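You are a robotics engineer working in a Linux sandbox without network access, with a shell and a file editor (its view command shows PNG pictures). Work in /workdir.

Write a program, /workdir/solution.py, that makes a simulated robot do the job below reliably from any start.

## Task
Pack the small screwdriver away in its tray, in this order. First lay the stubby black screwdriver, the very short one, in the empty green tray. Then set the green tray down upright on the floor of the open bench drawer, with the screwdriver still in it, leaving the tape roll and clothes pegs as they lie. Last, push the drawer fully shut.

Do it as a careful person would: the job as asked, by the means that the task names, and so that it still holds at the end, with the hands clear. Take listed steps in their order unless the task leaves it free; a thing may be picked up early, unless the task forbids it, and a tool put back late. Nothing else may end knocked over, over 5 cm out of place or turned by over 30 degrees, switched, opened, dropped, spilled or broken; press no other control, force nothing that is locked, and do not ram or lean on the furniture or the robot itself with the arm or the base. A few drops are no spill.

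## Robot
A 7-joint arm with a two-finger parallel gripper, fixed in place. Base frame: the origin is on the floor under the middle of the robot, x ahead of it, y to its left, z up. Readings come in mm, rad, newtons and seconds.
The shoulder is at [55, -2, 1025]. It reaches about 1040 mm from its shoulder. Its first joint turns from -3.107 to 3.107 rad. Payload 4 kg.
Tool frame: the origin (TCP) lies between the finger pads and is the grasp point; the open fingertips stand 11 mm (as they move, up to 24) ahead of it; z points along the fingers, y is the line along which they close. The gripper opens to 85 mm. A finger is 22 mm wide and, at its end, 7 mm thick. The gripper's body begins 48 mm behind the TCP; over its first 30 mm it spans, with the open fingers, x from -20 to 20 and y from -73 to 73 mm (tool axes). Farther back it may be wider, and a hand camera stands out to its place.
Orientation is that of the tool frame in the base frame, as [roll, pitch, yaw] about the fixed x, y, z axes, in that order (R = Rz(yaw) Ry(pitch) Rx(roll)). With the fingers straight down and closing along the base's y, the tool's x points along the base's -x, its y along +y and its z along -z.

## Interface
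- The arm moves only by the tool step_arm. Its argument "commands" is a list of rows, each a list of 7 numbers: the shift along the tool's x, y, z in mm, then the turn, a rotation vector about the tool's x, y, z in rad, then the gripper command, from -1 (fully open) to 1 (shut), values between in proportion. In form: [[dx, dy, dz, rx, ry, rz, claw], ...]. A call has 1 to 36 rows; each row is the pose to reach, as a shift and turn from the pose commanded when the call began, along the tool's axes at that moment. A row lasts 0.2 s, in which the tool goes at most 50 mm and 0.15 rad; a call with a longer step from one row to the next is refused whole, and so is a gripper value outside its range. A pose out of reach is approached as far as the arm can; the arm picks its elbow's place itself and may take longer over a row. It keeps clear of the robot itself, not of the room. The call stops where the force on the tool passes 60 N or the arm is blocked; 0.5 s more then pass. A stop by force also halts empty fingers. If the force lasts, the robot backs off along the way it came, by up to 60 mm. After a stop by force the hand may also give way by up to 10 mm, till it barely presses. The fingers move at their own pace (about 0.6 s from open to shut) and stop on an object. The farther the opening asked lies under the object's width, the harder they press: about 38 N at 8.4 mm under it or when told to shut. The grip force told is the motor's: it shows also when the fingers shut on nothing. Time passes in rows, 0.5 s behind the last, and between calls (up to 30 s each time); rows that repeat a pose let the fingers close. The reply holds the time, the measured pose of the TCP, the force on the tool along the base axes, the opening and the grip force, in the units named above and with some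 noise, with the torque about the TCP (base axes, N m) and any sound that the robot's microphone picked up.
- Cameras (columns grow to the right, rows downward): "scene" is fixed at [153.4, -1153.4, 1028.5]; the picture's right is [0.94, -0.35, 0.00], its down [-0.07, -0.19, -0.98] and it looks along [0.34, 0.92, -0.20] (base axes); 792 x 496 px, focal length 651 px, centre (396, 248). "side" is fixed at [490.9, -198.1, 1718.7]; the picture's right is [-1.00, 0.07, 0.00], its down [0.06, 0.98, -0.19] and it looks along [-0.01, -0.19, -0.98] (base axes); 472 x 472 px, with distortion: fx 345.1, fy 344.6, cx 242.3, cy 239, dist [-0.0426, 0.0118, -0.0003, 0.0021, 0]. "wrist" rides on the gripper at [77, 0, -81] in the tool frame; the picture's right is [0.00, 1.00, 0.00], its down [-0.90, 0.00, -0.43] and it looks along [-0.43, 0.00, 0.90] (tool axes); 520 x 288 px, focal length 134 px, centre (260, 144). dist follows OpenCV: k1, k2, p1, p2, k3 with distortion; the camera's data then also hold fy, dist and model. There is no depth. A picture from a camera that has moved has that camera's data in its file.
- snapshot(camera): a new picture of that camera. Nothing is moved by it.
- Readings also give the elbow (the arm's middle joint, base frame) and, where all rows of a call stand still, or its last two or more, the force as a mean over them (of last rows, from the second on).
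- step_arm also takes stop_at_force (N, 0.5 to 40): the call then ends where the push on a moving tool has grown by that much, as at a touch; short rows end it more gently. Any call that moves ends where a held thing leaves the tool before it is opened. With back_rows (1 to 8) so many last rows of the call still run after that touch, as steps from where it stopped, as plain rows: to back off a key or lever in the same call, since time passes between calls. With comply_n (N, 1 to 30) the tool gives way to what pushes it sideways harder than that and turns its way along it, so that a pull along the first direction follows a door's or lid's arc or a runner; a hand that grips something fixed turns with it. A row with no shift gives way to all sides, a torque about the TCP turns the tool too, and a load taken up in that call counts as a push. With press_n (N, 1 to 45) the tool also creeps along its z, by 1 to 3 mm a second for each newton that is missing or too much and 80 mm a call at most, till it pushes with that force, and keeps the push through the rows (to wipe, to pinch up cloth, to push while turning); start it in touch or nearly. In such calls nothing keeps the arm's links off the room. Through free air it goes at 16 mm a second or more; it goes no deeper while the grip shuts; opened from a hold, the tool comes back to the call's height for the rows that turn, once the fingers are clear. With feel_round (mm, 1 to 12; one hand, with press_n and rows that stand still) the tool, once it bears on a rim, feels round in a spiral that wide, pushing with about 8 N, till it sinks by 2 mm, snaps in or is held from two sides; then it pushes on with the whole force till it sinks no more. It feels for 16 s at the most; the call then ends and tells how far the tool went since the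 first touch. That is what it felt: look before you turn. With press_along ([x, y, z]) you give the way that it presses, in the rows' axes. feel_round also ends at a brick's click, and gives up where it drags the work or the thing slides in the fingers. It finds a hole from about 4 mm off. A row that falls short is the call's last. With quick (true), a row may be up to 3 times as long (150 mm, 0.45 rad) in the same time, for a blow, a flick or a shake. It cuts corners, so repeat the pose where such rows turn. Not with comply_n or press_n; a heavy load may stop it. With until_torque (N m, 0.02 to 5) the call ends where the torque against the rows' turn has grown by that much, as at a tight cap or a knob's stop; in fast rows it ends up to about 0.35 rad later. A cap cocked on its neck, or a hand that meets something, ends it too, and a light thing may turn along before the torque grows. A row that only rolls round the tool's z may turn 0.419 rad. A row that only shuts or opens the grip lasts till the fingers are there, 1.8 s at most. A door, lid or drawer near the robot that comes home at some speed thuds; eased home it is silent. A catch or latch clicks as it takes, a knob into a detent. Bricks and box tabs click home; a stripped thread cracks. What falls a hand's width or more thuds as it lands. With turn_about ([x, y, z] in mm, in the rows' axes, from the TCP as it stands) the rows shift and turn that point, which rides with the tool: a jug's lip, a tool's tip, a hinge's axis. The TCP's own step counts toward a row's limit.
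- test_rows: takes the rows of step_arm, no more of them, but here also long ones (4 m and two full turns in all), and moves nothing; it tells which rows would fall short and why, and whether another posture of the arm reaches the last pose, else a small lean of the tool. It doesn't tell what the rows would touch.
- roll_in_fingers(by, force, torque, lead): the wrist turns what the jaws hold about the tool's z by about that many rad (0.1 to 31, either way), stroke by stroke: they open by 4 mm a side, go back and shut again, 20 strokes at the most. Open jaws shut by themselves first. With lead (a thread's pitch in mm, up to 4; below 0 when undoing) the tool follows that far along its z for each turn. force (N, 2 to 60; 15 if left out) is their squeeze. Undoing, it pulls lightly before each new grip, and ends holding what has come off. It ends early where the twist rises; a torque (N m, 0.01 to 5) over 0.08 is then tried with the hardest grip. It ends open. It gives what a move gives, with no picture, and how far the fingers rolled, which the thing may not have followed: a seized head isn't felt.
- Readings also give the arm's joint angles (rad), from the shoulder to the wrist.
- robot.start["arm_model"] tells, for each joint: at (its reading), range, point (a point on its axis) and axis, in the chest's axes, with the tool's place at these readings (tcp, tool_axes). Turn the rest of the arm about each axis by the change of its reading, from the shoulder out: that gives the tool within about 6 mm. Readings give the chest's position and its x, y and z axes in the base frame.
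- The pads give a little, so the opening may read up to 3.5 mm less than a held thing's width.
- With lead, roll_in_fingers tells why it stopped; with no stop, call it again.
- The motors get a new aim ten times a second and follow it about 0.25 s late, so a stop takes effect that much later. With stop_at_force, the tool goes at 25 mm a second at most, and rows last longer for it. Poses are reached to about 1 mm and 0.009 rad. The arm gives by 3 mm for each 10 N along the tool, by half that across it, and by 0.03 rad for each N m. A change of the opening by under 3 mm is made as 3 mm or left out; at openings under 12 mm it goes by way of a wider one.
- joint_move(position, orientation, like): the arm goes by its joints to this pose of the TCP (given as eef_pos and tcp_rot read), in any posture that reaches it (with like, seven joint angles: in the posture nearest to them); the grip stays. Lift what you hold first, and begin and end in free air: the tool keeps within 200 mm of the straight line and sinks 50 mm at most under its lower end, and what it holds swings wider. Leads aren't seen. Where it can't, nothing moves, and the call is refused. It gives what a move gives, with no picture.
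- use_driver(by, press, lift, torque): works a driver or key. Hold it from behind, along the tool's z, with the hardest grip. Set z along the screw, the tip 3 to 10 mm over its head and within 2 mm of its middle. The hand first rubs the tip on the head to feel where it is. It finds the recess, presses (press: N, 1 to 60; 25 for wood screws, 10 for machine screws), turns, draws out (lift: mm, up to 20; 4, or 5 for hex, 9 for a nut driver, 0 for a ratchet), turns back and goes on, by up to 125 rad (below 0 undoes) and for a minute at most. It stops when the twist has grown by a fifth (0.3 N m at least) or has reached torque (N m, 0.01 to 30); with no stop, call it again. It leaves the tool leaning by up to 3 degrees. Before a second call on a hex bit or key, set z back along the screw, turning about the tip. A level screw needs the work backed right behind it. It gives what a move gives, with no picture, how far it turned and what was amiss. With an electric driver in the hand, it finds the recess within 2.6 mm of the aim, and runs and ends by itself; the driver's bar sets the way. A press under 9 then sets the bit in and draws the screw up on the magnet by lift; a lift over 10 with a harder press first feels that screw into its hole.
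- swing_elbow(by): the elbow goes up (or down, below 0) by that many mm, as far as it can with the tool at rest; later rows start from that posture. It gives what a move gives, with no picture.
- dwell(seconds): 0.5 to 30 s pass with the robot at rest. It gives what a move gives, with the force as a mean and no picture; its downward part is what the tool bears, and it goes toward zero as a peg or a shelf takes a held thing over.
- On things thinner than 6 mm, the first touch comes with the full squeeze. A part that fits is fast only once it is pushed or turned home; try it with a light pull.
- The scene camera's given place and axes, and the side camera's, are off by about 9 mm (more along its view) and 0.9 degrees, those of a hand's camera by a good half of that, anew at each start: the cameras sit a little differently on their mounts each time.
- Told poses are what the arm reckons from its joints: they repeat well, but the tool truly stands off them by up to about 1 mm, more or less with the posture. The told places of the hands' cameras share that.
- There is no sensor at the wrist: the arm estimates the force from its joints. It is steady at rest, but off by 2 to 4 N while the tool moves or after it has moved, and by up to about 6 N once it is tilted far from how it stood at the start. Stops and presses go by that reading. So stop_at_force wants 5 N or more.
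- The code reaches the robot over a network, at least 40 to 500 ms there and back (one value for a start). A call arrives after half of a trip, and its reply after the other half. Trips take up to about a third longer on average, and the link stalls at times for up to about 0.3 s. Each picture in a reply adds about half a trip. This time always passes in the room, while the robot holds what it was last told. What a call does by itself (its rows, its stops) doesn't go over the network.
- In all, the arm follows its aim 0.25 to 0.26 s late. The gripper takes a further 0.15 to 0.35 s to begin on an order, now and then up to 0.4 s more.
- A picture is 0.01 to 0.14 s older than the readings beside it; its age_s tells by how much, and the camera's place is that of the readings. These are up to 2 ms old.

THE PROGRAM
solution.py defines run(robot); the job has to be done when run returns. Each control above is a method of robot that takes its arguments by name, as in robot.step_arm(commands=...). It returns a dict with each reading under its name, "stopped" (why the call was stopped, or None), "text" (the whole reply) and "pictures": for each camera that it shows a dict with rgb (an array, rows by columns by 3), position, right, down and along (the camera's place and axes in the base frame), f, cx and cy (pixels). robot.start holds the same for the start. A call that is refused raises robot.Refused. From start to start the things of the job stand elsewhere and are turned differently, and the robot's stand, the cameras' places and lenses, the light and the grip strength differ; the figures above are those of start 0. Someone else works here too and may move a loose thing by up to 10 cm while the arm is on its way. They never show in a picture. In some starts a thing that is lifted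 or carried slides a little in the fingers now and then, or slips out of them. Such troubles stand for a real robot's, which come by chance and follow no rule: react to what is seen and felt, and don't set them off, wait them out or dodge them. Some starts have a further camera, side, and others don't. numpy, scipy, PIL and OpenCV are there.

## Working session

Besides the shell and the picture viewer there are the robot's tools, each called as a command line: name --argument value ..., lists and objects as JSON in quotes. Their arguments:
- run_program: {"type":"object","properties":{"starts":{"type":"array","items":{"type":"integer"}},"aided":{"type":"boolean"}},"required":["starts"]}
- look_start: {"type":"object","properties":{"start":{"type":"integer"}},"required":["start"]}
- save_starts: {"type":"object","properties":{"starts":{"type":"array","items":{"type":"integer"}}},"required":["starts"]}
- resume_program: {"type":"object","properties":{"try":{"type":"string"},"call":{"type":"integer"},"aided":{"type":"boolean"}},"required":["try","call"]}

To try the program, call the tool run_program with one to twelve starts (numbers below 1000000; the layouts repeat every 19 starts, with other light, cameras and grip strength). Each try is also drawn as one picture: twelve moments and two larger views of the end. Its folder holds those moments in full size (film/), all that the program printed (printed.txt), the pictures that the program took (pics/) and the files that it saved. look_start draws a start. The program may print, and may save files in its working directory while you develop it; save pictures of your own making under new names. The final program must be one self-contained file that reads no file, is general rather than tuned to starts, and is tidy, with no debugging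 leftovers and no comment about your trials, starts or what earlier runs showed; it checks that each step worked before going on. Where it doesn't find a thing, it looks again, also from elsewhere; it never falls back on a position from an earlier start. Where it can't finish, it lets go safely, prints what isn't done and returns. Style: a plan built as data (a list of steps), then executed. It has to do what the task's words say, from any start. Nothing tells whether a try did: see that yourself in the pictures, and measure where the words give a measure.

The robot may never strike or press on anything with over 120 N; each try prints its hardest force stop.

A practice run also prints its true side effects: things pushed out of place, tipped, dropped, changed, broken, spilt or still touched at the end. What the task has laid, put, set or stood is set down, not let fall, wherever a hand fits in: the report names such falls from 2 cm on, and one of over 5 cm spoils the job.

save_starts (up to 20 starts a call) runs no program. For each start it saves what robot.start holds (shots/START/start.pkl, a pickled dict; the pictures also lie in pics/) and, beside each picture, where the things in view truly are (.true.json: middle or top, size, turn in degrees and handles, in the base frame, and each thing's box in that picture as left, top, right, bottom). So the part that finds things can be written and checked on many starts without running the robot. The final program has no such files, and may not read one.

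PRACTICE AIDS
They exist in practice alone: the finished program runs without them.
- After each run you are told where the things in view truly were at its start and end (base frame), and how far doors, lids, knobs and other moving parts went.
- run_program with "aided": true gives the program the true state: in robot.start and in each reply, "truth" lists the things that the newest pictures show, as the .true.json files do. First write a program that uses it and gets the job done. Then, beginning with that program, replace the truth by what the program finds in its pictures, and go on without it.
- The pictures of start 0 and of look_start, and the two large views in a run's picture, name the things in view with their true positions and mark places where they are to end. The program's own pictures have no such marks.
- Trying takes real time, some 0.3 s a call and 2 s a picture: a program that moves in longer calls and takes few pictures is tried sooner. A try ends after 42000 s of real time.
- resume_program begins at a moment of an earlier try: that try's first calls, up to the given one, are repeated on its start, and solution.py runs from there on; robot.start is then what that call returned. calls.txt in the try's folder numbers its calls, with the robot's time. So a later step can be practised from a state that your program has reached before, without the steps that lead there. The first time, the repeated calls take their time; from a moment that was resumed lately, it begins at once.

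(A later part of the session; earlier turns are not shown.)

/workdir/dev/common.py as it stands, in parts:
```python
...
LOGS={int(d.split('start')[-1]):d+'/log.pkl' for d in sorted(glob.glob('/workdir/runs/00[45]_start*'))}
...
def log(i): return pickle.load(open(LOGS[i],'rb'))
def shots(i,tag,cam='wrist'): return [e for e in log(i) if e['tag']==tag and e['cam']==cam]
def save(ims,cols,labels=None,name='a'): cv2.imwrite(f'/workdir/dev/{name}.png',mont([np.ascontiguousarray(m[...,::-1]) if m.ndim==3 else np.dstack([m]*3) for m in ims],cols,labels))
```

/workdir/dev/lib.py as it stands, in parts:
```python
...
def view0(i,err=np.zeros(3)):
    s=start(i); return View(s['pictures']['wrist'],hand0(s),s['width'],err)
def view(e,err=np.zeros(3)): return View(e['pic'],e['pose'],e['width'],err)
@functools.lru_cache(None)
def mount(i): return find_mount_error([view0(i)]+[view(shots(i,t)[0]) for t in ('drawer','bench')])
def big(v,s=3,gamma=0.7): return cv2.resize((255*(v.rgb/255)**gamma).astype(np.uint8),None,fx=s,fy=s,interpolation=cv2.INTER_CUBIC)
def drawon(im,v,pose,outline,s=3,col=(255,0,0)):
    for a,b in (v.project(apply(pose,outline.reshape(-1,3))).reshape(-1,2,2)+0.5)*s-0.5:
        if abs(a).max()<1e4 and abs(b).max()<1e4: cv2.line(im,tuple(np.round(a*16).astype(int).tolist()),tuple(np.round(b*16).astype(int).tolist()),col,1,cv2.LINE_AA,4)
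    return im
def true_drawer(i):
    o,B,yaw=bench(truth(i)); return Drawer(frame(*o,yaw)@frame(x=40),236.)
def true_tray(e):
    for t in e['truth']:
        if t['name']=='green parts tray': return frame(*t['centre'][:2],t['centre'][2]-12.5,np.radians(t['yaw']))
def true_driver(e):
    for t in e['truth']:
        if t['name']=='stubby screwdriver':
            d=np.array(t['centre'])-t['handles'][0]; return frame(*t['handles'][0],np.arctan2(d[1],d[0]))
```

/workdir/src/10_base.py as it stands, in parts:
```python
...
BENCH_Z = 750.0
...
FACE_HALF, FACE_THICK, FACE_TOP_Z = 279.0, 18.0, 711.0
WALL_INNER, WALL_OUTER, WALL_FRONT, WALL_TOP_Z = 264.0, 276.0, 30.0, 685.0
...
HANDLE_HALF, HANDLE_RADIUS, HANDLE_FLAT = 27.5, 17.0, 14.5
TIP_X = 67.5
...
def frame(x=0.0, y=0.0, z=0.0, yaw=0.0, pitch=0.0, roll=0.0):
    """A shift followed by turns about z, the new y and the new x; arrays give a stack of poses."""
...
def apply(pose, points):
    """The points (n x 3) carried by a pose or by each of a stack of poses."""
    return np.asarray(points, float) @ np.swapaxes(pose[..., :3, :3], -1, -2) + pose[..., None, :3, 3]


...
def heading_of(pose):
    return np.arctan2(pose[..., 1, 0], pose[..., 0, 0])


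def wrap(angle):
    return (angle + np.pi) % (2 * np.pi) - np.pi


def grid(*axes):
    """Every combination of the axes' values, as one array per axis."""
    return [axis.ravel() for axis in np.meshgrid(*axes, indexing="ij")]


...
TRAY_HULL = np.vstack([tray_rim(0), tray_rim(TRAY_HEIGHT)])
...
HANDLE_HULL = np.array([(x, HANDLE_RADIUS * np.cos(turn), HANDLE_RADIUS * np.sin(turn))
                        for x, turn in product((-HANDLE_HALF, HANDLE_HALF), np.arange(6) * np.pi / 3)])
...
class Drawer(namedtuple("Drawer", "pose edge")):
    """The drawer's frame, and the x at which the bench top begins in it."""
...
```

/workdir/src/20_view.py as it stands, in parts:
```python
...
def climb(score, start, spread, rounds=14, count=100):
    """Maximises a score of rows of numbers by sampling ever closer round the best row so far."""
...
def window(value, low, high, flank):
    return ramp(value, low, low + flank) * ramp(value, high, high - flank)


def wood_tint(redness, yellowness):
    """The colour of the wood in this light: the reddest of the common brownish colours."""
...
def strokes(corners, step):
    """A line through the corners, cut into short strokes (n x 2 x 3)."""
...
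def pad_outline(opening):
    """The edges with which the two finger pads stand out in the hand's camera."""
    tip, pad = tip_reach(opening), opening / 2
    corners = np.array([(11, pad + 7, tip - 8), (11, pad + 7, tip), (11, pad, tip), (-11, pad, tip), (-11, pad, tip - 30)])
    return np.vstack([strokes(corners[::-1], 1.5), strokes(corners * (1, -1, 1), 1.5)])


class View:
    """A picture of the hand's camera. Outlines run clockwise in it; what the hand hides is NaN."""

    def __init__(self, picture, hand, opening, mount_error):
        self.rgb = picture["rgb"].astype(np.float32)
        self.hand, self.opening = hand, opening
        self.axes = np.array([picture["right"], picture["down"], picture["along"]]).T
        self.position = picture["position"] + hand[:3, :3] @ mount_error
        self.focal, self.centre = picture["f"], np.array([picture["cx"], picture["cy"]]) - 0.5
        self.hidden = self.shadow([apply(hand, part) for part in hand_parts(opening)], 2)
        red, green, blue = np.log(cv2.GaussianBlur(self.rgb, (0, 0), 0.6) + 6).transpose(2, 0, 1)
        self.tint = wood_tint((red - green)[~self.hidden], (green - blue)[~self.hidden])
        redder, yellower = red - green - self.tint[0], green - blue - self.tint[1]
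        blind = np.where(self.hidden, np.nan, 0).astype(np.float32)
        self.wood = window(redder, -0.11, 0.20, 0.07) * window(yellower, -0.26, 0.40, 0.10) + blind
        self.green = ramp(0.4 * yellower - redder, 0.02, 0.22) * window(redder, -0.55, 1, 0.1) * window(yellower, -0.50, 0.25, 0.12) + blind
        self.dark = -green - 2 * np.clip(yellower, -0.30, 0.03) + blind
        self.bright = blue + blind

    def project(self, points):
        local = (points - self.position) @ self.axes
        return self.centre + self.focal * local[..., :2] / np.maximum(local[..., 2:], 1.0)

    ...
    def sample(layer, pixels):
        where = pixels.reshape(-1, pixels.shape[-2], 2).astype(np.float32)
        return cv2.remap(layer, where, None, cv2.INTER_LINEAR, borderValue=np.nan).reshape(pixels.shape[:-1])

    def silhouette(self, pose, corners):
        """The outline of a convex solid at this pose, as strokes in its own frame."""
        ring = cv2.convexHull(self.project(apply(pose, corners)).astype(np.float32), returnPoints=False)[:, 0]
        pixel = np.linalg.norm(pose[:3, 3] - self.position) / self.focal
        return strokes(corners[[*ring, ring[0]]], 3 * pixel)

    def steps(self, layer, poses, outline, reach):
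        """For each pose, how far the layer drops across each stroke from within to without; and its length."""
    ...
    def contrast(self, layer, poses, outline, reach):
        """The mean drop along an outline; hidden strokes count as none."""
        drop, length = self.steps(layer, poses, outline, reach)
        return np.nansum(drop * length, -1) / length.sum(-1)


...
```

View /workdir/dev/a.png

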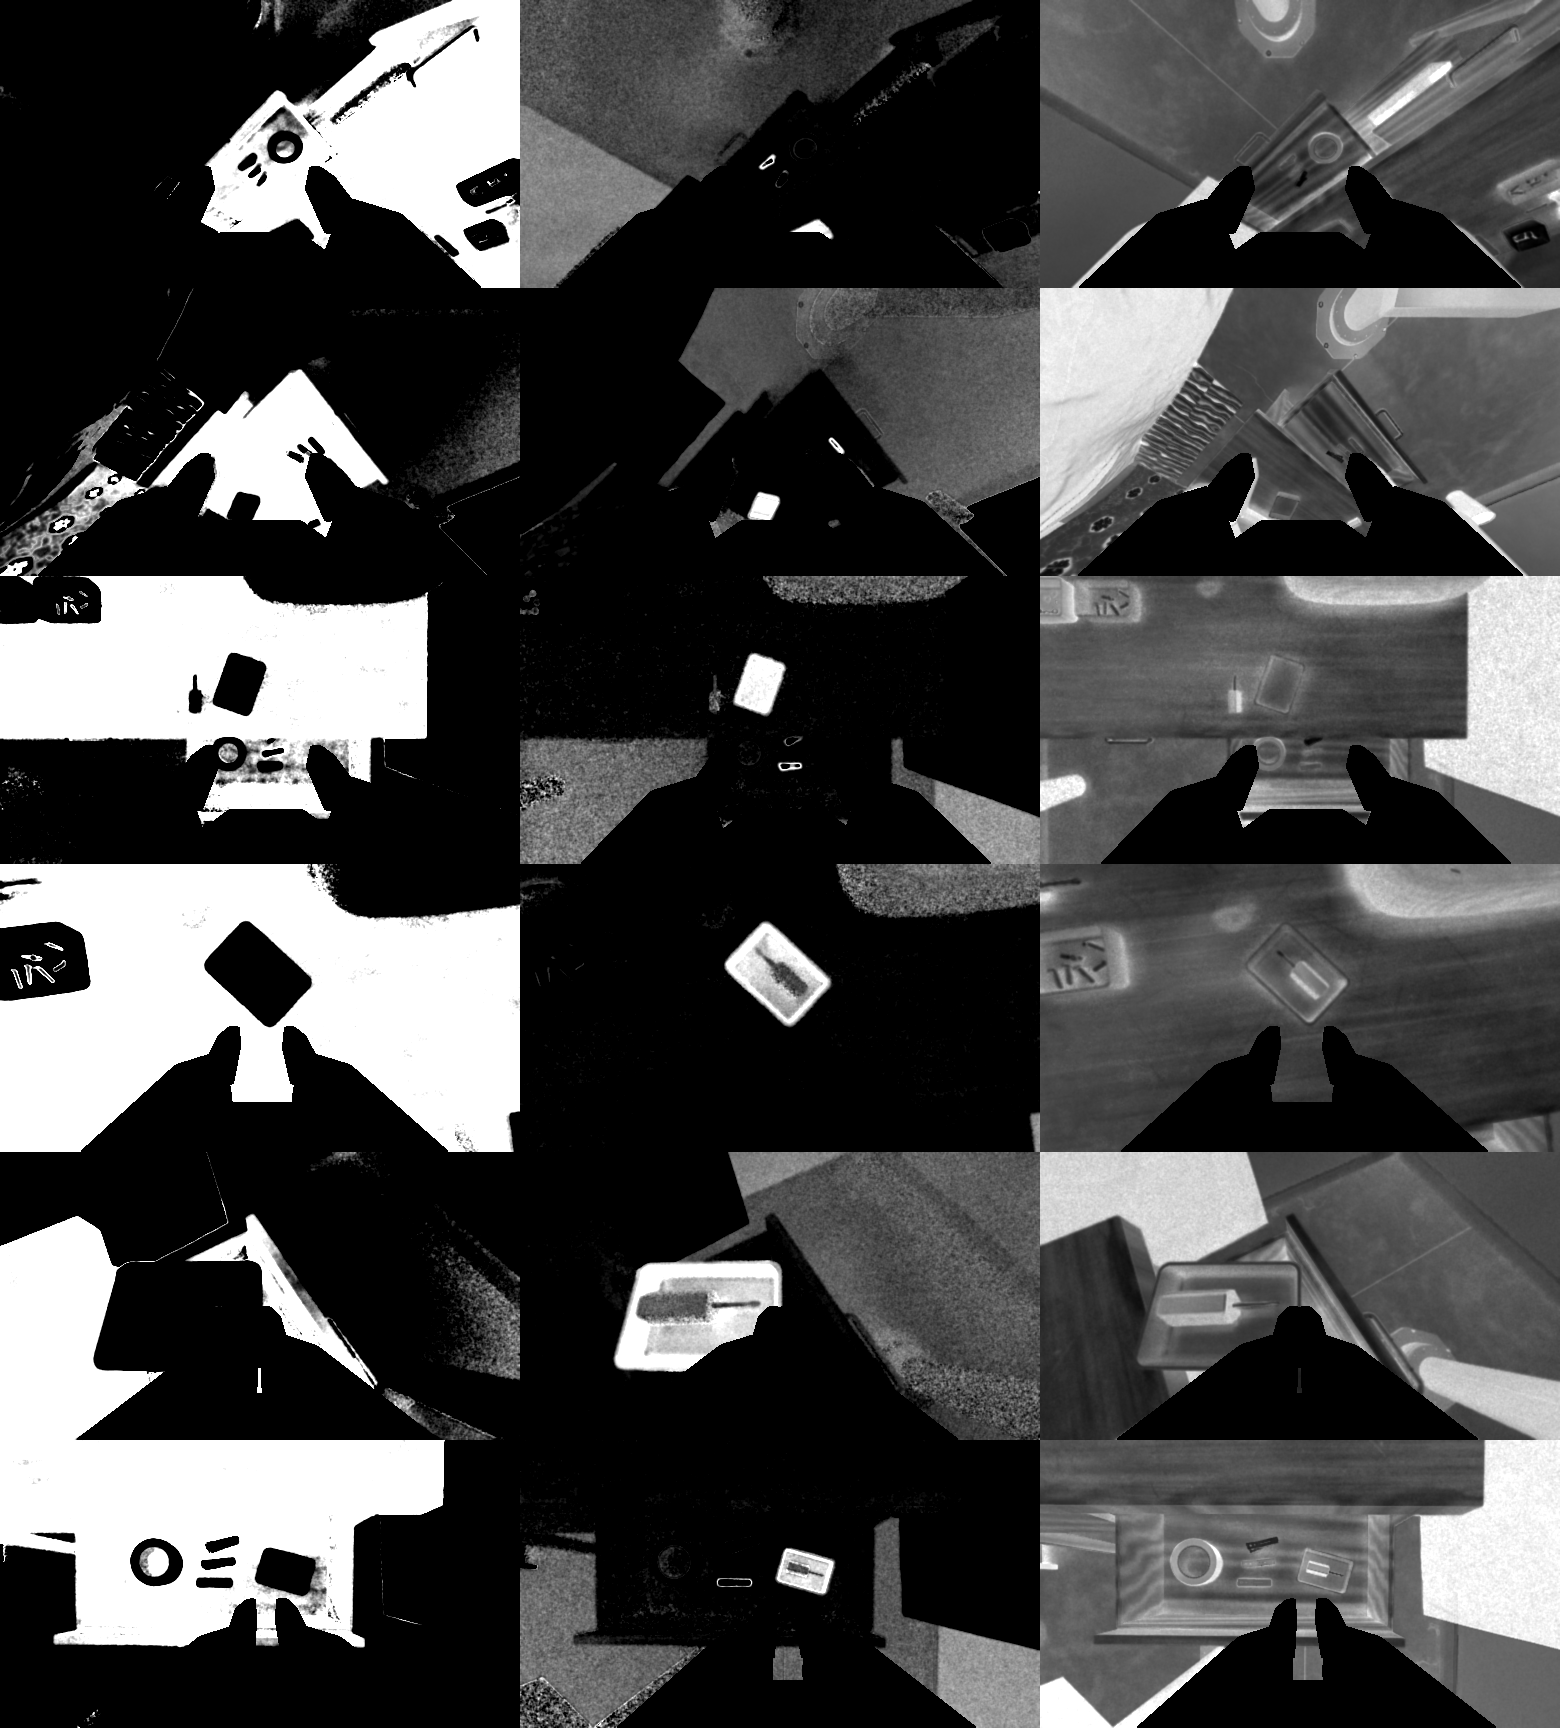

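```bash
cd /workdir && python - <<'E'
s=open('src/20_view.py').read()
s=s.replace("def __init__(self, picture, hand, opening, mount_error):","def __init__(self, picture, hand, opening, mount_error, tint):")
s=s.replace("self.tint = wood_tint(","self.tint = tint or wood_tint(")
s=s.replace('''    def silhouette(self''','''    def plan(self, layer, origin, size, cell):
        """The layer as seen from straight above, on a level field that has its corner at origin; rows run along x."""
        x, y = np.meshgrid(*(np.arange(0, length, cell) for length in size), indexing="ij")
        return self.sample(layer, self.project(apply(origin, np.stack([x, y, 0 * x], -1))))

    def silhouette(self''')
open('src/20_view.py','w').write(s)
s=open('dev/lib.py').read()
s=s.replace("s['width'],err)","s['width'],err,None)").replace("def view(e,err=np.zeros(3)): return View(e['pic'],e['pose'],e['width'],err)","def view(e,err=np.zeros(3),tint=None): return View(e['pic'],e['pose'],e['width'],err,tint)")
s+='''@functools.lru_cache(None)
def tint(i): return view(shots(i,'bench')[0]).tint
def cview(i,e): return view(e,mount(i),tint(i))
def perr(a,b):
    l=np.linalg.inv(b)@a; return np.array([*l[:3,3],np.degrees(heading_of(l))])
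'''
open('dev/lib.py','w').write(s)
E
cat > src/25_find.py <<'E'


# ---------------------------------------------------------------- finding the drawer

USUAL_EDGE = 236.0


def patch(xs, ys, z):
    return np.array([(x, y, z) for x, y in product(xs, ys)], float)


def spot_drawer(view):
    """A rough place of the drawer, as a wooden box that juts out of the wooden bench; or None."""
    across = np.linspace(-250, 250, 7)
    patches = [(patch((15, 50), across, 700), 1.0), (patch((120, 200), across, 700), 0.5),
               (patch((290, 380), np.linspace(-330, 330, 7), BENCH_Z), 1.0), (patch((-45, -100), across, 640), -1.0),
               (patch((20, 70, 120), (340, 400), 640), -0.7), (patch((20, 70, 120), (-340, -400), 640), -0.7)]
    points = np.vstack([part for part, _ in patches])
    weights = np.concatenate([np.full(len(part), weight / len(part)) for part, weight in patches])
    layer = np.nan_to_num(2 * view.wood - 1)

    def score(rows):
        poses = frame(rows[:, 0], rows[:, 1], 0, rows[:, 2])
        return np.nan_to_num(view.sample(layer, view.project(apply(poses, points)))) @ weights / np.abs(weights).sum()

    rows = np.column_stack(grid(np.arange(-900, 901, 45), np.arange(-900, 901, 45), np.radians(np.arange(0, 360, 15))))
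    rows = rows[(np.hypot(rows[:, 0], rows[:, 1]) < 900) & (rows[:, 0] * np.cos(rows[:, 2]) + rows[:, 1] * np.sin(rows[:, 2]) > 0)]
    best, value = max((climb(score, row, (30, 30, 0.12), rounds=8) for row in rows[np.argsort(-score(rows))[:8]]), key=lambda found: found[1])
    return Drawer(frame(*best[:2], 0, best[2]), USUAL_EDGE), value


def drawer_outline(drawer, view):
    """The edges with which the drawer's face and sides stand out against the ground."""
    face = [(FACE_THICK, -FACE_HALF), (0, -FACE_HALF), (0, FACE_HALF), (FACE_THICK, FACE_HALF)]
    depth = max(drawer.edge - 70, FACE_THICK + 30)
    lines = [[(x, y, FACE_TOP_Z) for x, y in face],
             [(FACE_THICK + 20, WALL_OUTER, WALL_TOP_Z), (depth, WALL_OUTER, WALL_TOP_Z)],
             [(depth, -WALL_OUTER, WALL_TOP_Z), (FACE_THICK + 20, -WALL_OUTER, WALL_TOP_Z)]]
    return np.vstack([strokes(line, 8) for line in lines])


def fit_drawer(view, guess):
    """The drawer's frame from a picture taken above it, and how clearly its edges show."""
    pose = guess.pose
    outline = drawer_outline(guess, view)
    for reach, spread in ((9.0, 20.0), (4.0, 8.0), (1.5, 3.0)):
        layer = cv2.GaussianBlur(view.wood, (0, 0), 0.7)
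        row, value = climb(lambda rows: view.contrast(layer, pose @ frame(rows[:, 0], rows[:, 1], 0, rows[:, 2]), outline, reach),
                           np.zeros(3), (spread, spread, spread / 280))
        pose = pose @ frame(*row[:2], 0, row[2])
    return pose, value


def fit_bench_edge(view, pose):
    """Where the bench top begins in the drawer's frame, from a picture taken above the top; and how clearly that shows."""
    outline = np.vstack([strokes([(0, first, BENCH_Z), (0, last, BENCH_Z)], 8) for first, last in ((-360, -300), (300, 560))])
    edges = np.arange(-40, 400, 1.0)
    values = view.contrast(cv2.GaussianBlur(view.wood, (0, 0), 0.7), pose @ frame(x=edges), outline, 1.5)
    return edges[values.argmax()], values.max()
E
cd dev && cat > t_drawer.py <<'E'
from lib import *
R=[]
for i in range(38):
    t0=time.time(); d,v=spot_drawer(view0(i)); print(i,perr(d.pose,true_drawer(i).pose),round(v,2),round(time.time()-t0,2),end=' ')
    if i in LOGS:
        A=cview(i,shots(i,'drawer')[0]); B=cview(i,shots(i,'bench')[0]); T=true_drawer(i).pose
        d2,v2=spot_drawer(A); print('|',perr(d2.pose,T),round(v2,2),end=' ')
        p,v=fit_drawer(A,d2); e,ve=fit_bench_edge(B,p); print('|',perr(p,T),round(v,2),e,round(ve,2),end='')
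    print()
E
python t_drawer.py
```

```text
0 [-24.7  11.    0.    6.2] 0.75 0.19 | [15.8 -9.4  0.  -0.6] 0.86 | [ 1.2 -4.4  0.   1. ] 0.5 237.0 0.67
1 [ -3.9 -20.    0.    1.7] 0.65 0.12 | [ 15.9 -19.9   0.    3.2] 0.89 | [ 1.5 -6.7  0.   0.3] 0.5 236.0 0.75
2 [-10.7  58.6   0.   -3.7] 0.63 0.12 | [ 14.4 -14.1   0.   -1.5] 0.9 | [ 0.1 -5.7  0.  -0.1] 0.55 236.0 0.84
3 [11.  20.2  0.   6.2] 0.64 0.11 | [17.9 -8.5  0.  -0.1] 0.84 | [-0.2 -7.4  0.   0.4] 0.44 234.0 0.51
4 [206.1 310.2   0.   24.4] 0.64 0.12 | [ 14.7 -17.8   0.    3.1] 0.89 | [ 0.5 -2.7  0.   0.3] 0.52 235.0 0.66
5 [ 26.1 -19.7   0.   10.1] 0.81 0.11 | [18.4 -6.3  0.   1.4] 0.86 | [0.7 5.1 0.  0.4] 0.53 238.0 0.7
6 [-39.7 -30.5   0.    9.5] 0.74 0.13 | [ 21.8 -14.6   0.   -0.5] 0.94 | [ 0.7 -3.5  0.   0. ] 0.54 236.0 0.66
7 [  8.6 -16.8   0.   -1.3] 0.82 0.11 | [ 21.5 -24.7   0.    1.6] 0.94 | [0.9 1.4 0.  0.6] 0.53 238.0 0.67
8 [-23.3 -12.    0.   12.3] 0.8 0.13 | [ 18.6 -14.    0.    0.8] 0.9 | [-0.9 11.4  0.   0.4] 0.47 235.0 0.77
9 [ 9.  25.5  0.  -1.6] 0.75 0.16 | [ 20.8 -14.    0.    2.6] 0.93 | [ 1.7 -1.   0.   1. ] 0.5 238.0 0.63
10 [-35.6 -12.2   0.    6.6] 0.82 0.13 | [ 22.5 -11.2   0.    0. ] 0.87 | [-0.1 13.7  0.  -0.3] 0.52 236.0 0.75
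11 [ -4.4 -21.1   0.    0.3] 0.78 0.11 | [ 23.2 -11.    0.    0.8] 0.92 | [ 3.5 -7.8  0.  -0.2] 0.59 235.0 0.77
12 [25.3 30.1  0.   1.6] 0.7 0.13 | [11.6 18.   0.   2. ] 0.89 | [ 1.8 -2.7  0.  -0.3] 0.49 233.0 0.79
13 [186.6 319.    0.   20.3] 0.63 0.12 
14 [ -6.5 -11.9   0.    0.1] 0.76 0.11 
15 [-14.8   5.4   0.    6.2] 0.74 0.12 
16 [-24.6 -31.7   0.   13.9] 0.84 0.12 
17 [-0.7  9.3  0.   0.9] 0.68 0.12 
18 [ 21.6 -31.3   0.   10. ] 0.77 0.12 | [ 22.  -10.9   0.    0.2] 0.89 | [ 0.4  0.3  0.  -0.3] 0.39 235.0 0.81
19 [-29.4  46.8   0.   -9.5] 0.66 0.11 
20 [ 24.7 -33.2   0.   -0.1] 0.78 0.12 
21 [-42.  -37.9   0.   11.5] 0.82 0.11 
22 [  0.6 -12.2   0.    6.3] 0.87 0.12 
23 [-16.2  -3.4   0.   -6.6] 0.69 0.12 
24 [-8.6 -2.7  0.  -1.2] 0.68 0.12 
25 [ 12.  -24.    0.   -0.9] 0.69 0.12 
26 [18.6 -7.   0.   3.2] 0.7 0.12 
27 [23.7 48.5  0.  -0.3] 0.63 0.12 
28 [ 21.3 -11.8   0.    2. ] 0.69 0.12 
29 [-21.5 -93.    0.   13.2] 0.71 0.11 
30 [9.8 2.  0.  6.4] 0.83 0.11 
31 [  3.4 -14.5   0.   -2.3] 0.82 0.12 
32 [ 21.  -17.6   0.    0.5] 0.78 0.12 
33 [ 5.9 37.8  0.   0.6] 0.7 0.13 
34 [116.8 555.5   0.   -3.3] 0.75 0.13 
35 [15.7 -9.1  0.  -1.5] 0.95 0.12 
36 [23.2 -0.8  0.   5.9] 0.82 0.12 
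37 [ 8.6  0.8  0.  -1.1] 0.78 0.12 
```

```bash
cd /workdir/dev && python -c "
from lib import *
ims=[]
for i in (8,10,3):
    A=cview(i,shots(i,'drawer')[0]); d=true_drawer(i)
    im=drawon(big(A,6),A,d.pose,drawer_outline(d,A),6)
    w=cv2.resize((255*np.nan_to_num(A.wood)).astype(np.uint8),None,fx=6,fy=6,interpolation=cv2.INTER_LINEAR)
    w=drawon(np.dstack([w]*3),A,d.pose,drawer_outline(d,A),6)
    ims+=[np.hstack([im[450:1100,880:1250],im[450:1100,1900:2310]]),np.hstack([w[450:1100,880:1250],w[450:1100,1900:2310]])]
save(ims,2)
"
```

```text
(no output)
```

View /workdir/dev/a.png

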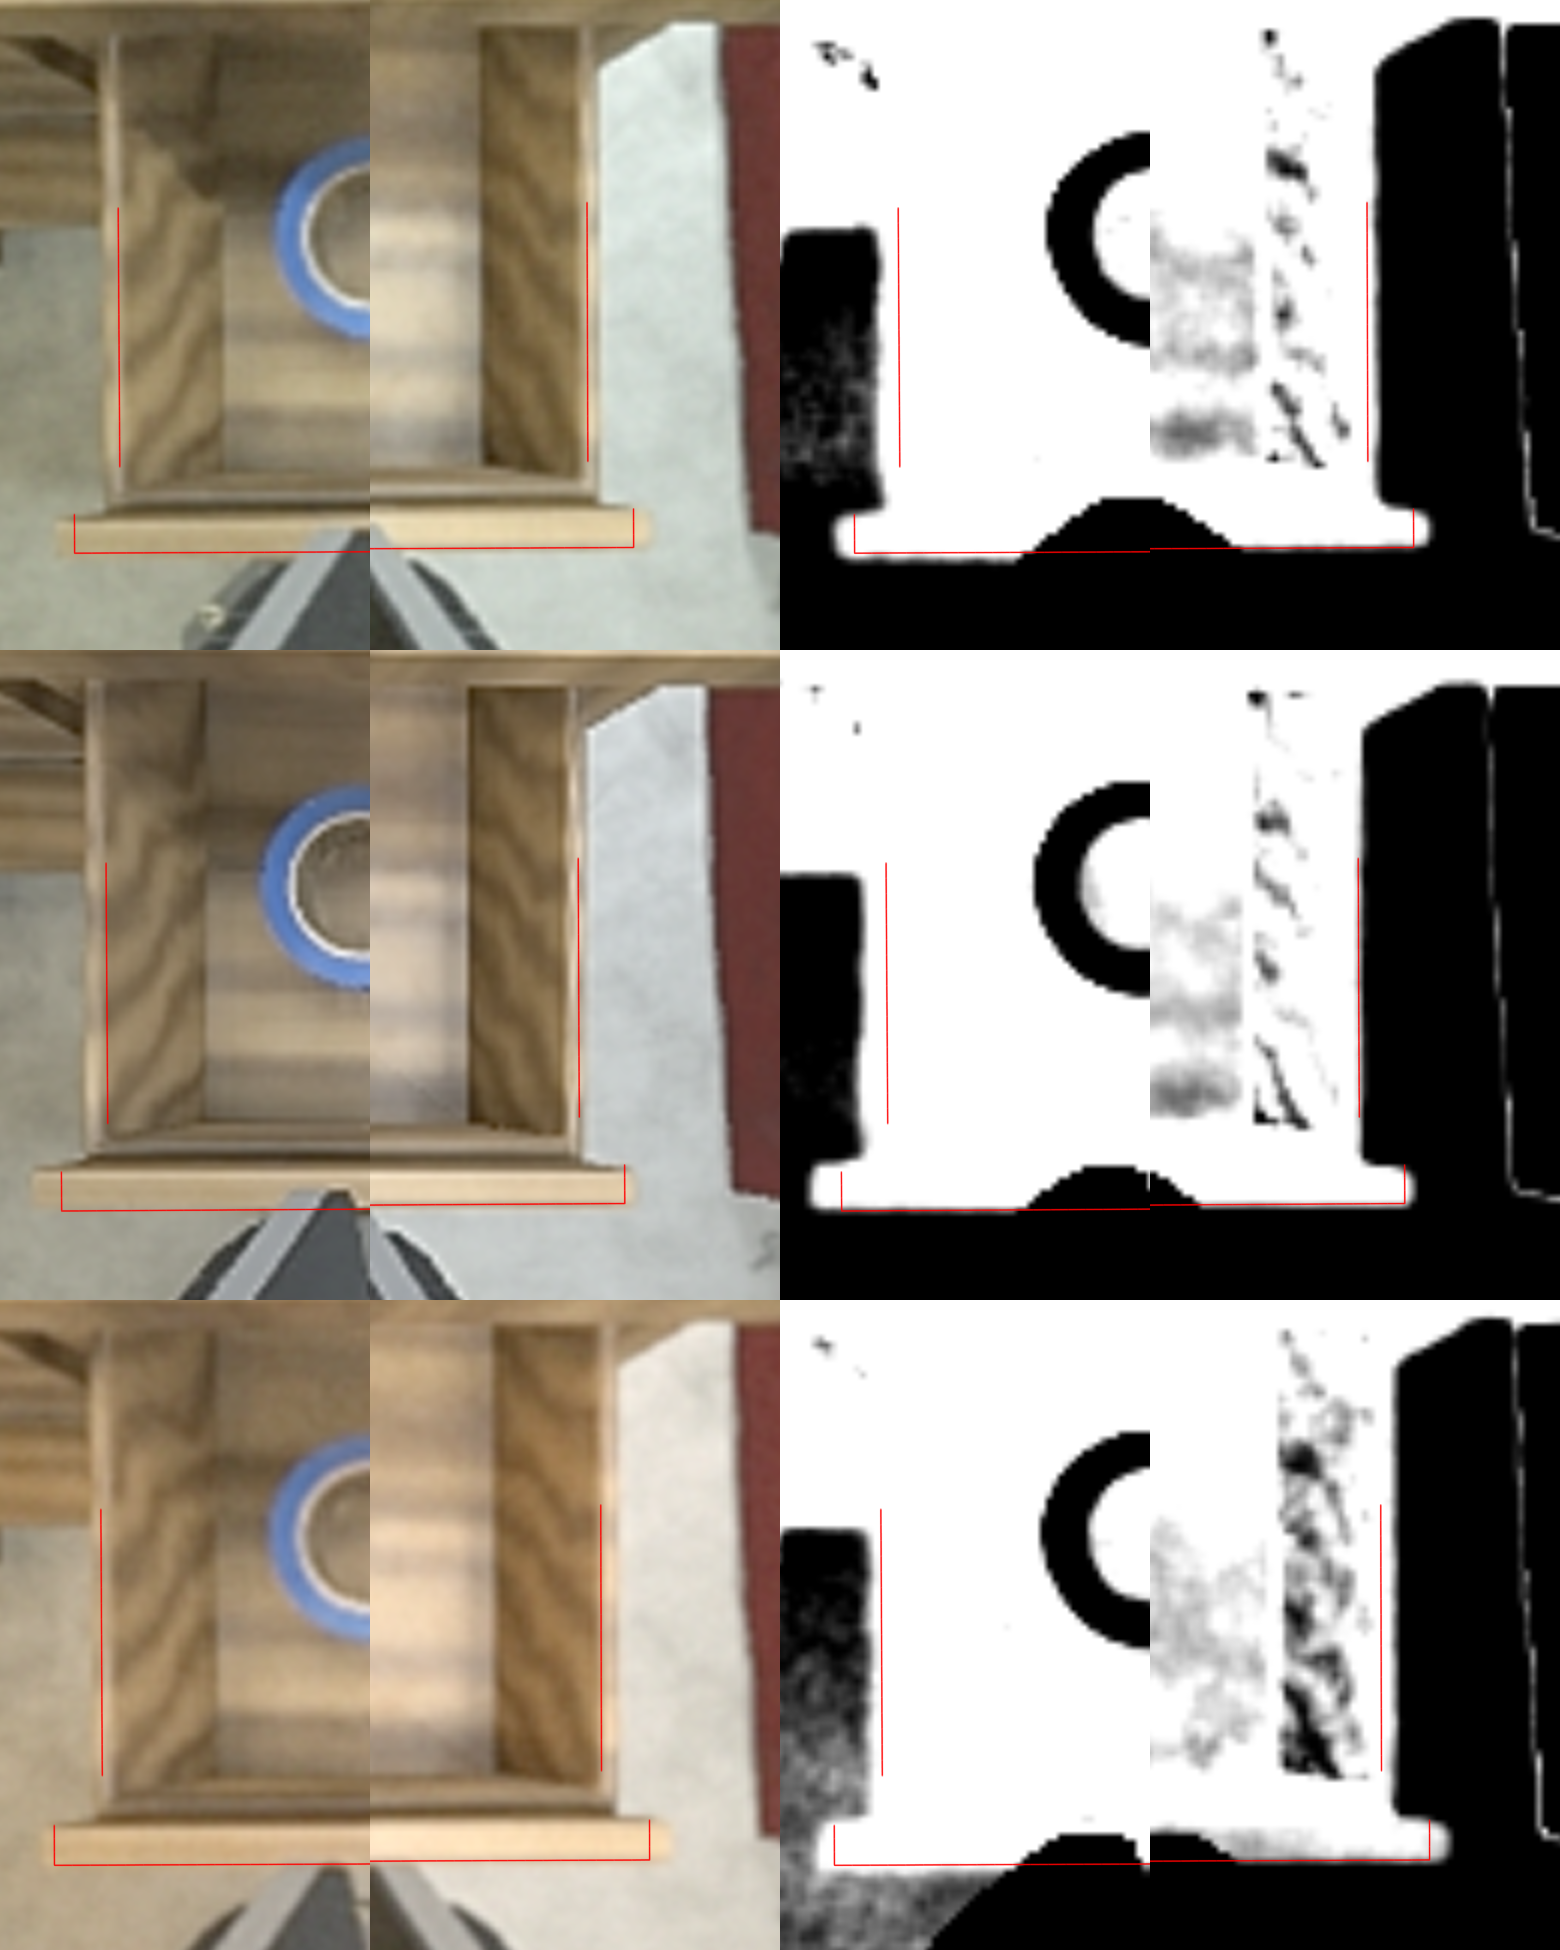

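```bash
cd /workdir && python - <<'E'
s=open('src/20_view.py').read()
s=s.replace("window(redder, -0.11, 0.20, 0.07) * window(yellower, -0.26, 0.40, 0.10)","window(redder, -0.14, 0.28, 0.13) * window(yellower, -0.28, 0.50, 0.10)")
open('src/20_view.py','w').write(s)
E
cat > src/27_things.py <<'E'


# ---------------------------------------------------------------- finding the tray and the screwdriver

Sighting = namedtuple("Sighting", "pose match seen")
Sighting.__doc__ = "A pose, how well the visible outline fits the picture (0 to 1), and which share of it is visible."

SHAFT_HULL = np.array([(x, 3 * np.cos(turn), 3 * np.sin(turn)) for x, turn in product((HANDLE_HALF + 8, TIP_X - 3), np.arange(4) * np.pi / 2)])


def tray_cues(view):
    return [(TRAY_HULL, view.green, 0.6, 1.0)]


def driver_cues(view):
    return [(HANDLE_HULL, view.dark, 0.6, 0.85), (SHAFT_HULL, view.bright, 0.3, 0.15)]


def level_shift(rows):
    """Slides and turns on a level support."""
    return frame(rows[..., 0], rows[..., 1], 0, rows[..., 2] / 50)


def fit_thing(view, cues, pose, spread, shift=level_shift):
    """Shifts a pose till the thing's outlines lie on the edges in the picture."""
    pixel = np.linalg.norm(pose[:3, 3] - view.position) / view.focal
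    for reach, share in ((max(spread / pixel / 2, 1.6), 1.0), (1.3, 0.25)):
        outlines = [view.silhouette(pose, hull) for hull, *_ in cues]

        def score(rows):
            poses = pose @ shift(rows)
            return sum(weight / full * view.contrast(layer, poses, outline, reach) for outline, (_, layer, full, weight) in zip(outlines, cues))

        pose = pose @ shift(climb(score, np.zeros(3), [spread * share] * 3, rounds=9, count=60)[0])
    return judge(view, cues, pose)


def judge(view, cues, pose):
    match = seen = 0.0
    for hull, layer, full, weight in cues:
        drop, length = view.steps(layer, pose, view.silhouette(pose, hull), 2.0)
        visible = ~np.isnan(drop)
        match += weight * np.sum(np.clip(drop[visible] / full, -1, 1) * length[visible]) / (length[visible].sum() + 1)
        seen += weight * length[visible].sum() / length.sum()
    return Sighting(pose, match, seen)
E
cd dev && cat > t_fit.py <<'E'
from lib import *
for name,cues,tr,tags in (('tray',tray_cues,true_tray,('bench','driver far','loaded tray','tray hover','tray down','stowed')),('drv',driver_cues,true_driver,('bench','driver far','driver hover','driver down','loaded tray','tray hover','stowed'))):
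  for tag in tags:
    R=[]
    for i in sorted(LOGS):
      for e in shots(i,tag):
        T=tr(e)
        if T is None: continue
        v=cview(i,e); s=fit_thing(v,cues(v),T@frame(3,-3,0,0.05),6.)
        R.append([*perr(s.pose,T)[[0,1,3]],100*s.match,100*s.seen])
    R=np.array(R); print(f'{name} {tag:14} mean',R.mean(0),'sd',R.std(0)[:3],'max',abs(R).max(0)[:3],'min',R.min(0)[3:])
E
time python t_fit.py
```

```text
tray bench          mean [ -0.2  -0.2  -0.   99.  100. ] sd [2.1 2.5 0.7] max [4.5 5.2 1.3] min [ 93.5 100. ]
tray driver far     mean [-0.6 -0.3  0.1 89.2 78.6] sd [5.1 2.5 0.9] max [9.3 5.6 2. ] min [67.4 40.9]
tray loaded tray    mean [ 0.2  0.6 -0.1 99.5 99.9] sd [1.2 1.1 0.6] max [2.2 2.  1.3] min [97.4 98.9]
tray tray hover     mean [ 0.2  0.6 -0.1 99.6 78. ] sd [1.  1.1 0.4] max [2.2 2.2 0.7] min [99.1 56.2]
tray tray down      mean [ 0.2  0.6 -0.1 98.8 75.2] sd [0.8 1.  0.6] max [1.7 2.  1.3] min [93.5 50.2]
tray stowed         mean [-1.   0.5 -0.2 99.4 92.4] sd [1.6 1.5 0.6] max [3.6 3.  1.2] min [99.3 84.9]
drv bench          mean [ -0.1  -0.4  -0.3  93.6 100. ] sd [1.3 1.8 0.9] max [3.  4.  2.3] min [ 90.8 100. ]
drv driver far     mean [ -0.2   1.   -2.4  85.2 100. ] sd [1.1 1.2 0.8] max [2.5 3.2 4.1] min [ 78.5 100. ]
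drv driver hover   mean [ 0.   0.9 -2.2 76.1 94.9] sd [1.5 1.3 1.2] max [3.2 3.  4.8] min [63.1 24.5]
drv driver down    mean [  0.7   1.   -2.5  62.7 100. ] sd [2.4 1.5 1.1] max [5.7 3.3 5.2] min [ 51. 100.]
drv loaded tray    mean [ -1.6   0.1  -1.6  74.9 100. ] sd [4.3 1.  1.6] max [11.4  1.9  3.9] min [ 60.4 100. ]
drv tray hover     mean [-0.1 -1.7  1.4 74.4 62.4] sd [5.  3.3 4. ] max [15.1 10.6 12.5] min [ 2.9 25.6]
drv stowed         mean [ 0.6  0.8 -0.4 77.8 97.1] sd [1.8 0.9 1.4] max [4.  2.8 2.9] min [70.3 73.9]
real	0m6.101s
user	0m5.990s
sys	0m0.279s
```

```bash
cd /workdir/dev && python -c "
from lib import *
e=shots(1,'driver hover')[0]
for t in e['truth']: print(t)
" | cut -c1-330; python - <<'E'
s=open('/workdir/dev/lib.py').read()
s=s.replace("return frame(*t['handles'][0],np.arctan2(d[1],d[0]))","y=np.radians(t['yaw']+90); y+=np.pi*round(wrap(np.arctan2(d[1],d[0])-y)/np.pi); return frame(*t['handles'][0],y)")
open('/workdir/dev/lib.py','w').write(s)
E
cat > t_true.py <<'E'
from lib import *
from scipy.optimize import minimize
import copy
def moved(v,p):
    w=copy.copy(v); H=v.hand[:3,:3]
    w.position=v.position+H@p[:3]; w.axes=H@Rotation.from_rotvec(np.radians(p[3:6])).as_matrix()@H.T@v.axes
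    return w
if __name__=='__main__':
  out={}
  for i in sorted(LOGS):
    D=[]
    for e in log(i):
        if e['cam']!='wrist' or e['tag'] not in ('drawer','bench','driver far','driver hover','driver down','loaded tray','tray hover','tray down','stowed'): continue
        v=cview(i,e); T=true_tray(e)
        if T is not None and judge(v,tray_cues(v),T).seen>0.4: D.append((v,T,v.silhouette(T,TRAY_HULL),cv2.GaussianBlur(v.green,(0,0),0.8)))
    def f(p): return -sum(moved(v,p).contrast(l,T,o,1.3) for v,T,o,l in D)/len(D)+0.002*np.sum((p[3:]/0.35)**2)
    r=minimize(f,np.zeros(6),method='Powell',options=dict(direc=np.diag([1,1,1,.2,.2,.2])))
    r=minimize(f,r.x,method='Nelder-Mead',options=dict(maxfev=1500))
    p=r.x; eff=p[:3]+np.cross(np.radians(p[3:]),np.array([-77,0,92.]))
    print(i,len(D),mount(i),'resid',p,'eff at tips',eff,round(f(np.zeros(6)),3),round(r.fun,3)); out[i]=np.r_[p[:3]+mount(i),p[3:]]
  pickle.dump(out,open('truemount.pkl','wb'))
E
time python t_true.py
```

```text
{'name': 'stubby screwdriver', 'centre': [226.0, 695.0, 765.0], 'size': [34.0, 29.0, 95.0], 'yaw': 1.0, 'tilt': 90, 'foot_top_z': [750.0, 779.0], 'handles': [[226.0, 674.0, 765.0]]}
{'name': 'the green parts tray', 'top': [367.0, 681.0, 753.0], 'size': [110.0, 70.0], 'yaw': -157.0}
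{'name': 'green parts tray', 'centre': [367.0, 681.0, 762.0], 'size': [130.0, 90.0, 25.0], 'yaw': -157.0, 'tilt': 0, 'foot_top_z': [750.0, 775.0]}
{'name': 'the right bench drawer', 'top': [371.0, 490.0, 600.0], 'size': [512.0, 260.0], 'yaw': 0.0}
{'name': 'right bench drawer', 'centre': [371.0, 485.0, 623.0], 'handles': [[371.0, 264.0, 655.0]], 'moves': 'slides', 'axis': [0.0, -1.0, 0.0], 'now': 250.0, 'shut_open': [0.0, 330.0]}
{'name': 'masking tape', 'centre': [200.0, 470.0, 612.0], 'size': [112.0, 112.0, 25.0], 'yaw': 0.0, 'tilt': 0, 'foot_top_z': [600.0, 625.0]}
{'name': 'jaw of the yellow spare peg', 'centre': [372.0, 521.0, 615.0], 'moves': 'turns', 'axis': [0.34, -0.94, 0.0], 'pivot': [372.0, 521.0, 609.0], 'now': -0.0, 'shut_open': [0.0, 22.0]}
{'name': 'clothes peg', 'centre': [368.0, 519.0, 601.0], 'size': [78.0, 15.0, 17.0], 'yaw': 20.0, 'tilt': 10, 'foot_top_z': [586.0, 617.0]}
{'name': 'jaw of the red spare peg', 'centre': [362.0, 470.0, 615.0], 'moves': 'turns', 'axis': [0.17, -0.98, 0.0], 'pivot': [362.0, 470.0, 609.0], 'now': -0.0, 'shut_open': [0.0, 22.0]}
{'name': 'clothes peg', 'centre': [358.0, 470.0, 601.0], 'size': [78.0, 15.0, 17.0], 'yaw': 10.0, 'tilt': 10, 'foot_top_z': [586.0, 617.0]}
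{'name': 'jaw of the blue spare peg', 'centre': [352.0, 420.0, 615.0], 'moves': 'turns', 'axis': [0.0, -1.0, 0.0], 'pivot': [352.0, 420.0, 609.0], 'now': -0.0, 'shut_open': [0.0, 22.0]}
{'name': 'clothes peg', 'centre': [347.0, 420.0, 601.0], 'size': [78.0, 15.0, 17.0], 'yaw': 0.0, 'tilt': 10, 'foot_top_z': [586.0, 617.0]}
{'name': 'cross-head screw', 'centre': [-125.0, 873.0, 758.0], 'size': [12.0, 12.0, 29.0], 'yaw': -96.0, 'tilt': 83, 'foot_top_z': [749.0, 768.0]}
{'name': 'cross-head screw', 'centre': [-150.0, 863.0, 758.0], 'size': [12.0, 12.0, 29.0], 'yaw': 8.0, 'tilt': 83, 'foot_top_z': [749.0, 768.0]}
{'name': 'cross-head screw', 'centre': [-127.0, 901.0, 758.0], 'size': [12.0, 12.0, 29.0], 'yaw': 36.0, 'tilt': 83, 'foot_top_z': [749.0, 768.0]}
{'name': 'red screw tray', 'centre': [-160.0, 880.0, 762.0], 'size': [130.0, 90.0, 25.0], 'yaw': 0.0, 'tilt': 0, 'foot_top_z': [750.0, 775.0]}
0 3 [ 5.4 -2.1 -8.1] resid [-4.5  1.6 -0.2 -0.   0.1  0.3] eff at tips [-4.3  1.2 -0.1] -0.238 -0.418
1 10 [ 3.5 -3.7 -3.3] resid [ 0.7 -1.1 -1.2  0.  -0.1 -0. ] eff at tips [ 0.5 -1.1 -1.4] -0.411 -0.448
2 9 [0.5 3.1 5.2] resid [ 0.8 -1.8 -0.4 -0.  -0.  -0.2] eff at tips [ 0.8 -1.5 -0.4] -0.416 -0.47
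3 8 [-6.1  0.5  6.4] resid [ 0.9 -0.7 -0.   0.1 -0.1 -0. ] eff at tips [ 0.8 -0.8 -0.1] -0.418 -0.448
4 9 [ 5.3 -2.3 -2.9] resid [ 1.  -1.1 -1.5 -0.  -0.1 -0.2] eff at tips [ 0.9 -0.9 -1.6] -0.415 -0.466
5 7 [-0.2 -5.5  3.3] resid [-0.4 -1.4  0.5  0.2 -0.1  0.1] eff at tips [-0.6 -1.8  0.3] -0.405 -0.497
6 6 [ 2.   5.8 -3.2] resid [-0.7 -1.3 -0.3  0.1  0.2 -0.5] eff at tips [-0.4 -0.7 -0.1] -0.427 -0.486
7 9 [ 1.8 -3.3  1.3] resid [-0.6 -1.5  1.1  0.  -0.2  0.3] eff at tips [-1.  -1.9  0.8] -0.359 -0.431
8 9 [-4.5  0.3 -4.7] resid [-0.3  0.6 -0.  -0.  -0.  -0. ] eff at tips [-0.3  0.6 -0. ] -0.392 -0.4
9 8 [ 3.1 -1.5 -0.3] resid [-0.5  1.4 -0.6 -0.2 -0.2  0.3] eff at tips [-0.7  1.3 -0.8] -0.318 -0.377
10 8 [-2.9  3.7 -2.8] resid [-1.  -0.3 -1.  -0.2  0.1 -0.4] eff at tips [-0.8  0.6 -0.8] -0.447 -0.498
11 8 [-1.2 -6.3  2.5] resid [-0.9  0.3  0.1  0.3 -0.4 -0.2] eff at tips [-1.6  0.1 -0.4] -0.347 -0.431
12 9 [ 2.4 -3.  -7. ] resid [-0.2  0.7 -1.7  0.   0.1 -0.3] eff at tips [-0.   1.1 -1.6] -0.417 -0.463
18 7 [0.1 5.1 1.5] resid [ 0.8  0.6 -1.9 -0.1  0.1 -0.4] eff at tips [ 0.9  1.2 -1.8] -0.41 -0.477
real	0m9.387s
user	0m9.263s
sys	0m0.201s
```

```bash
cd /workdir/dev && cat > t_hand.py <<'E'
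from lib import *
from t_true import moved
TM=pickle.load(open('truemount.pkl','rb'))
ims=[]
for i in (0,1,5,8,9,11):
    vs=[view0(i)]+[view(shots(i,t)[0]) for t in ('drawer','bench')]
    v=vs[1]; v.rgb=np.max([u.rgb for u in vs],0)
    w=moved(v,TM[i])
    im=big(v,5,0.6)
    drawon(im,w,w.hand,pad_outline(85),5,(0,255,0))
    drawon(im,moved(v,np.r_[mount(i),0,0,0]),w.hand,pad_outline(85),5,(255,0,0))
    ims.append(im[800:1400,780:1560])
save(ims,2,[0,1,5,8,9,11])
E
python t_hand.py
```

```text
(no output)
```

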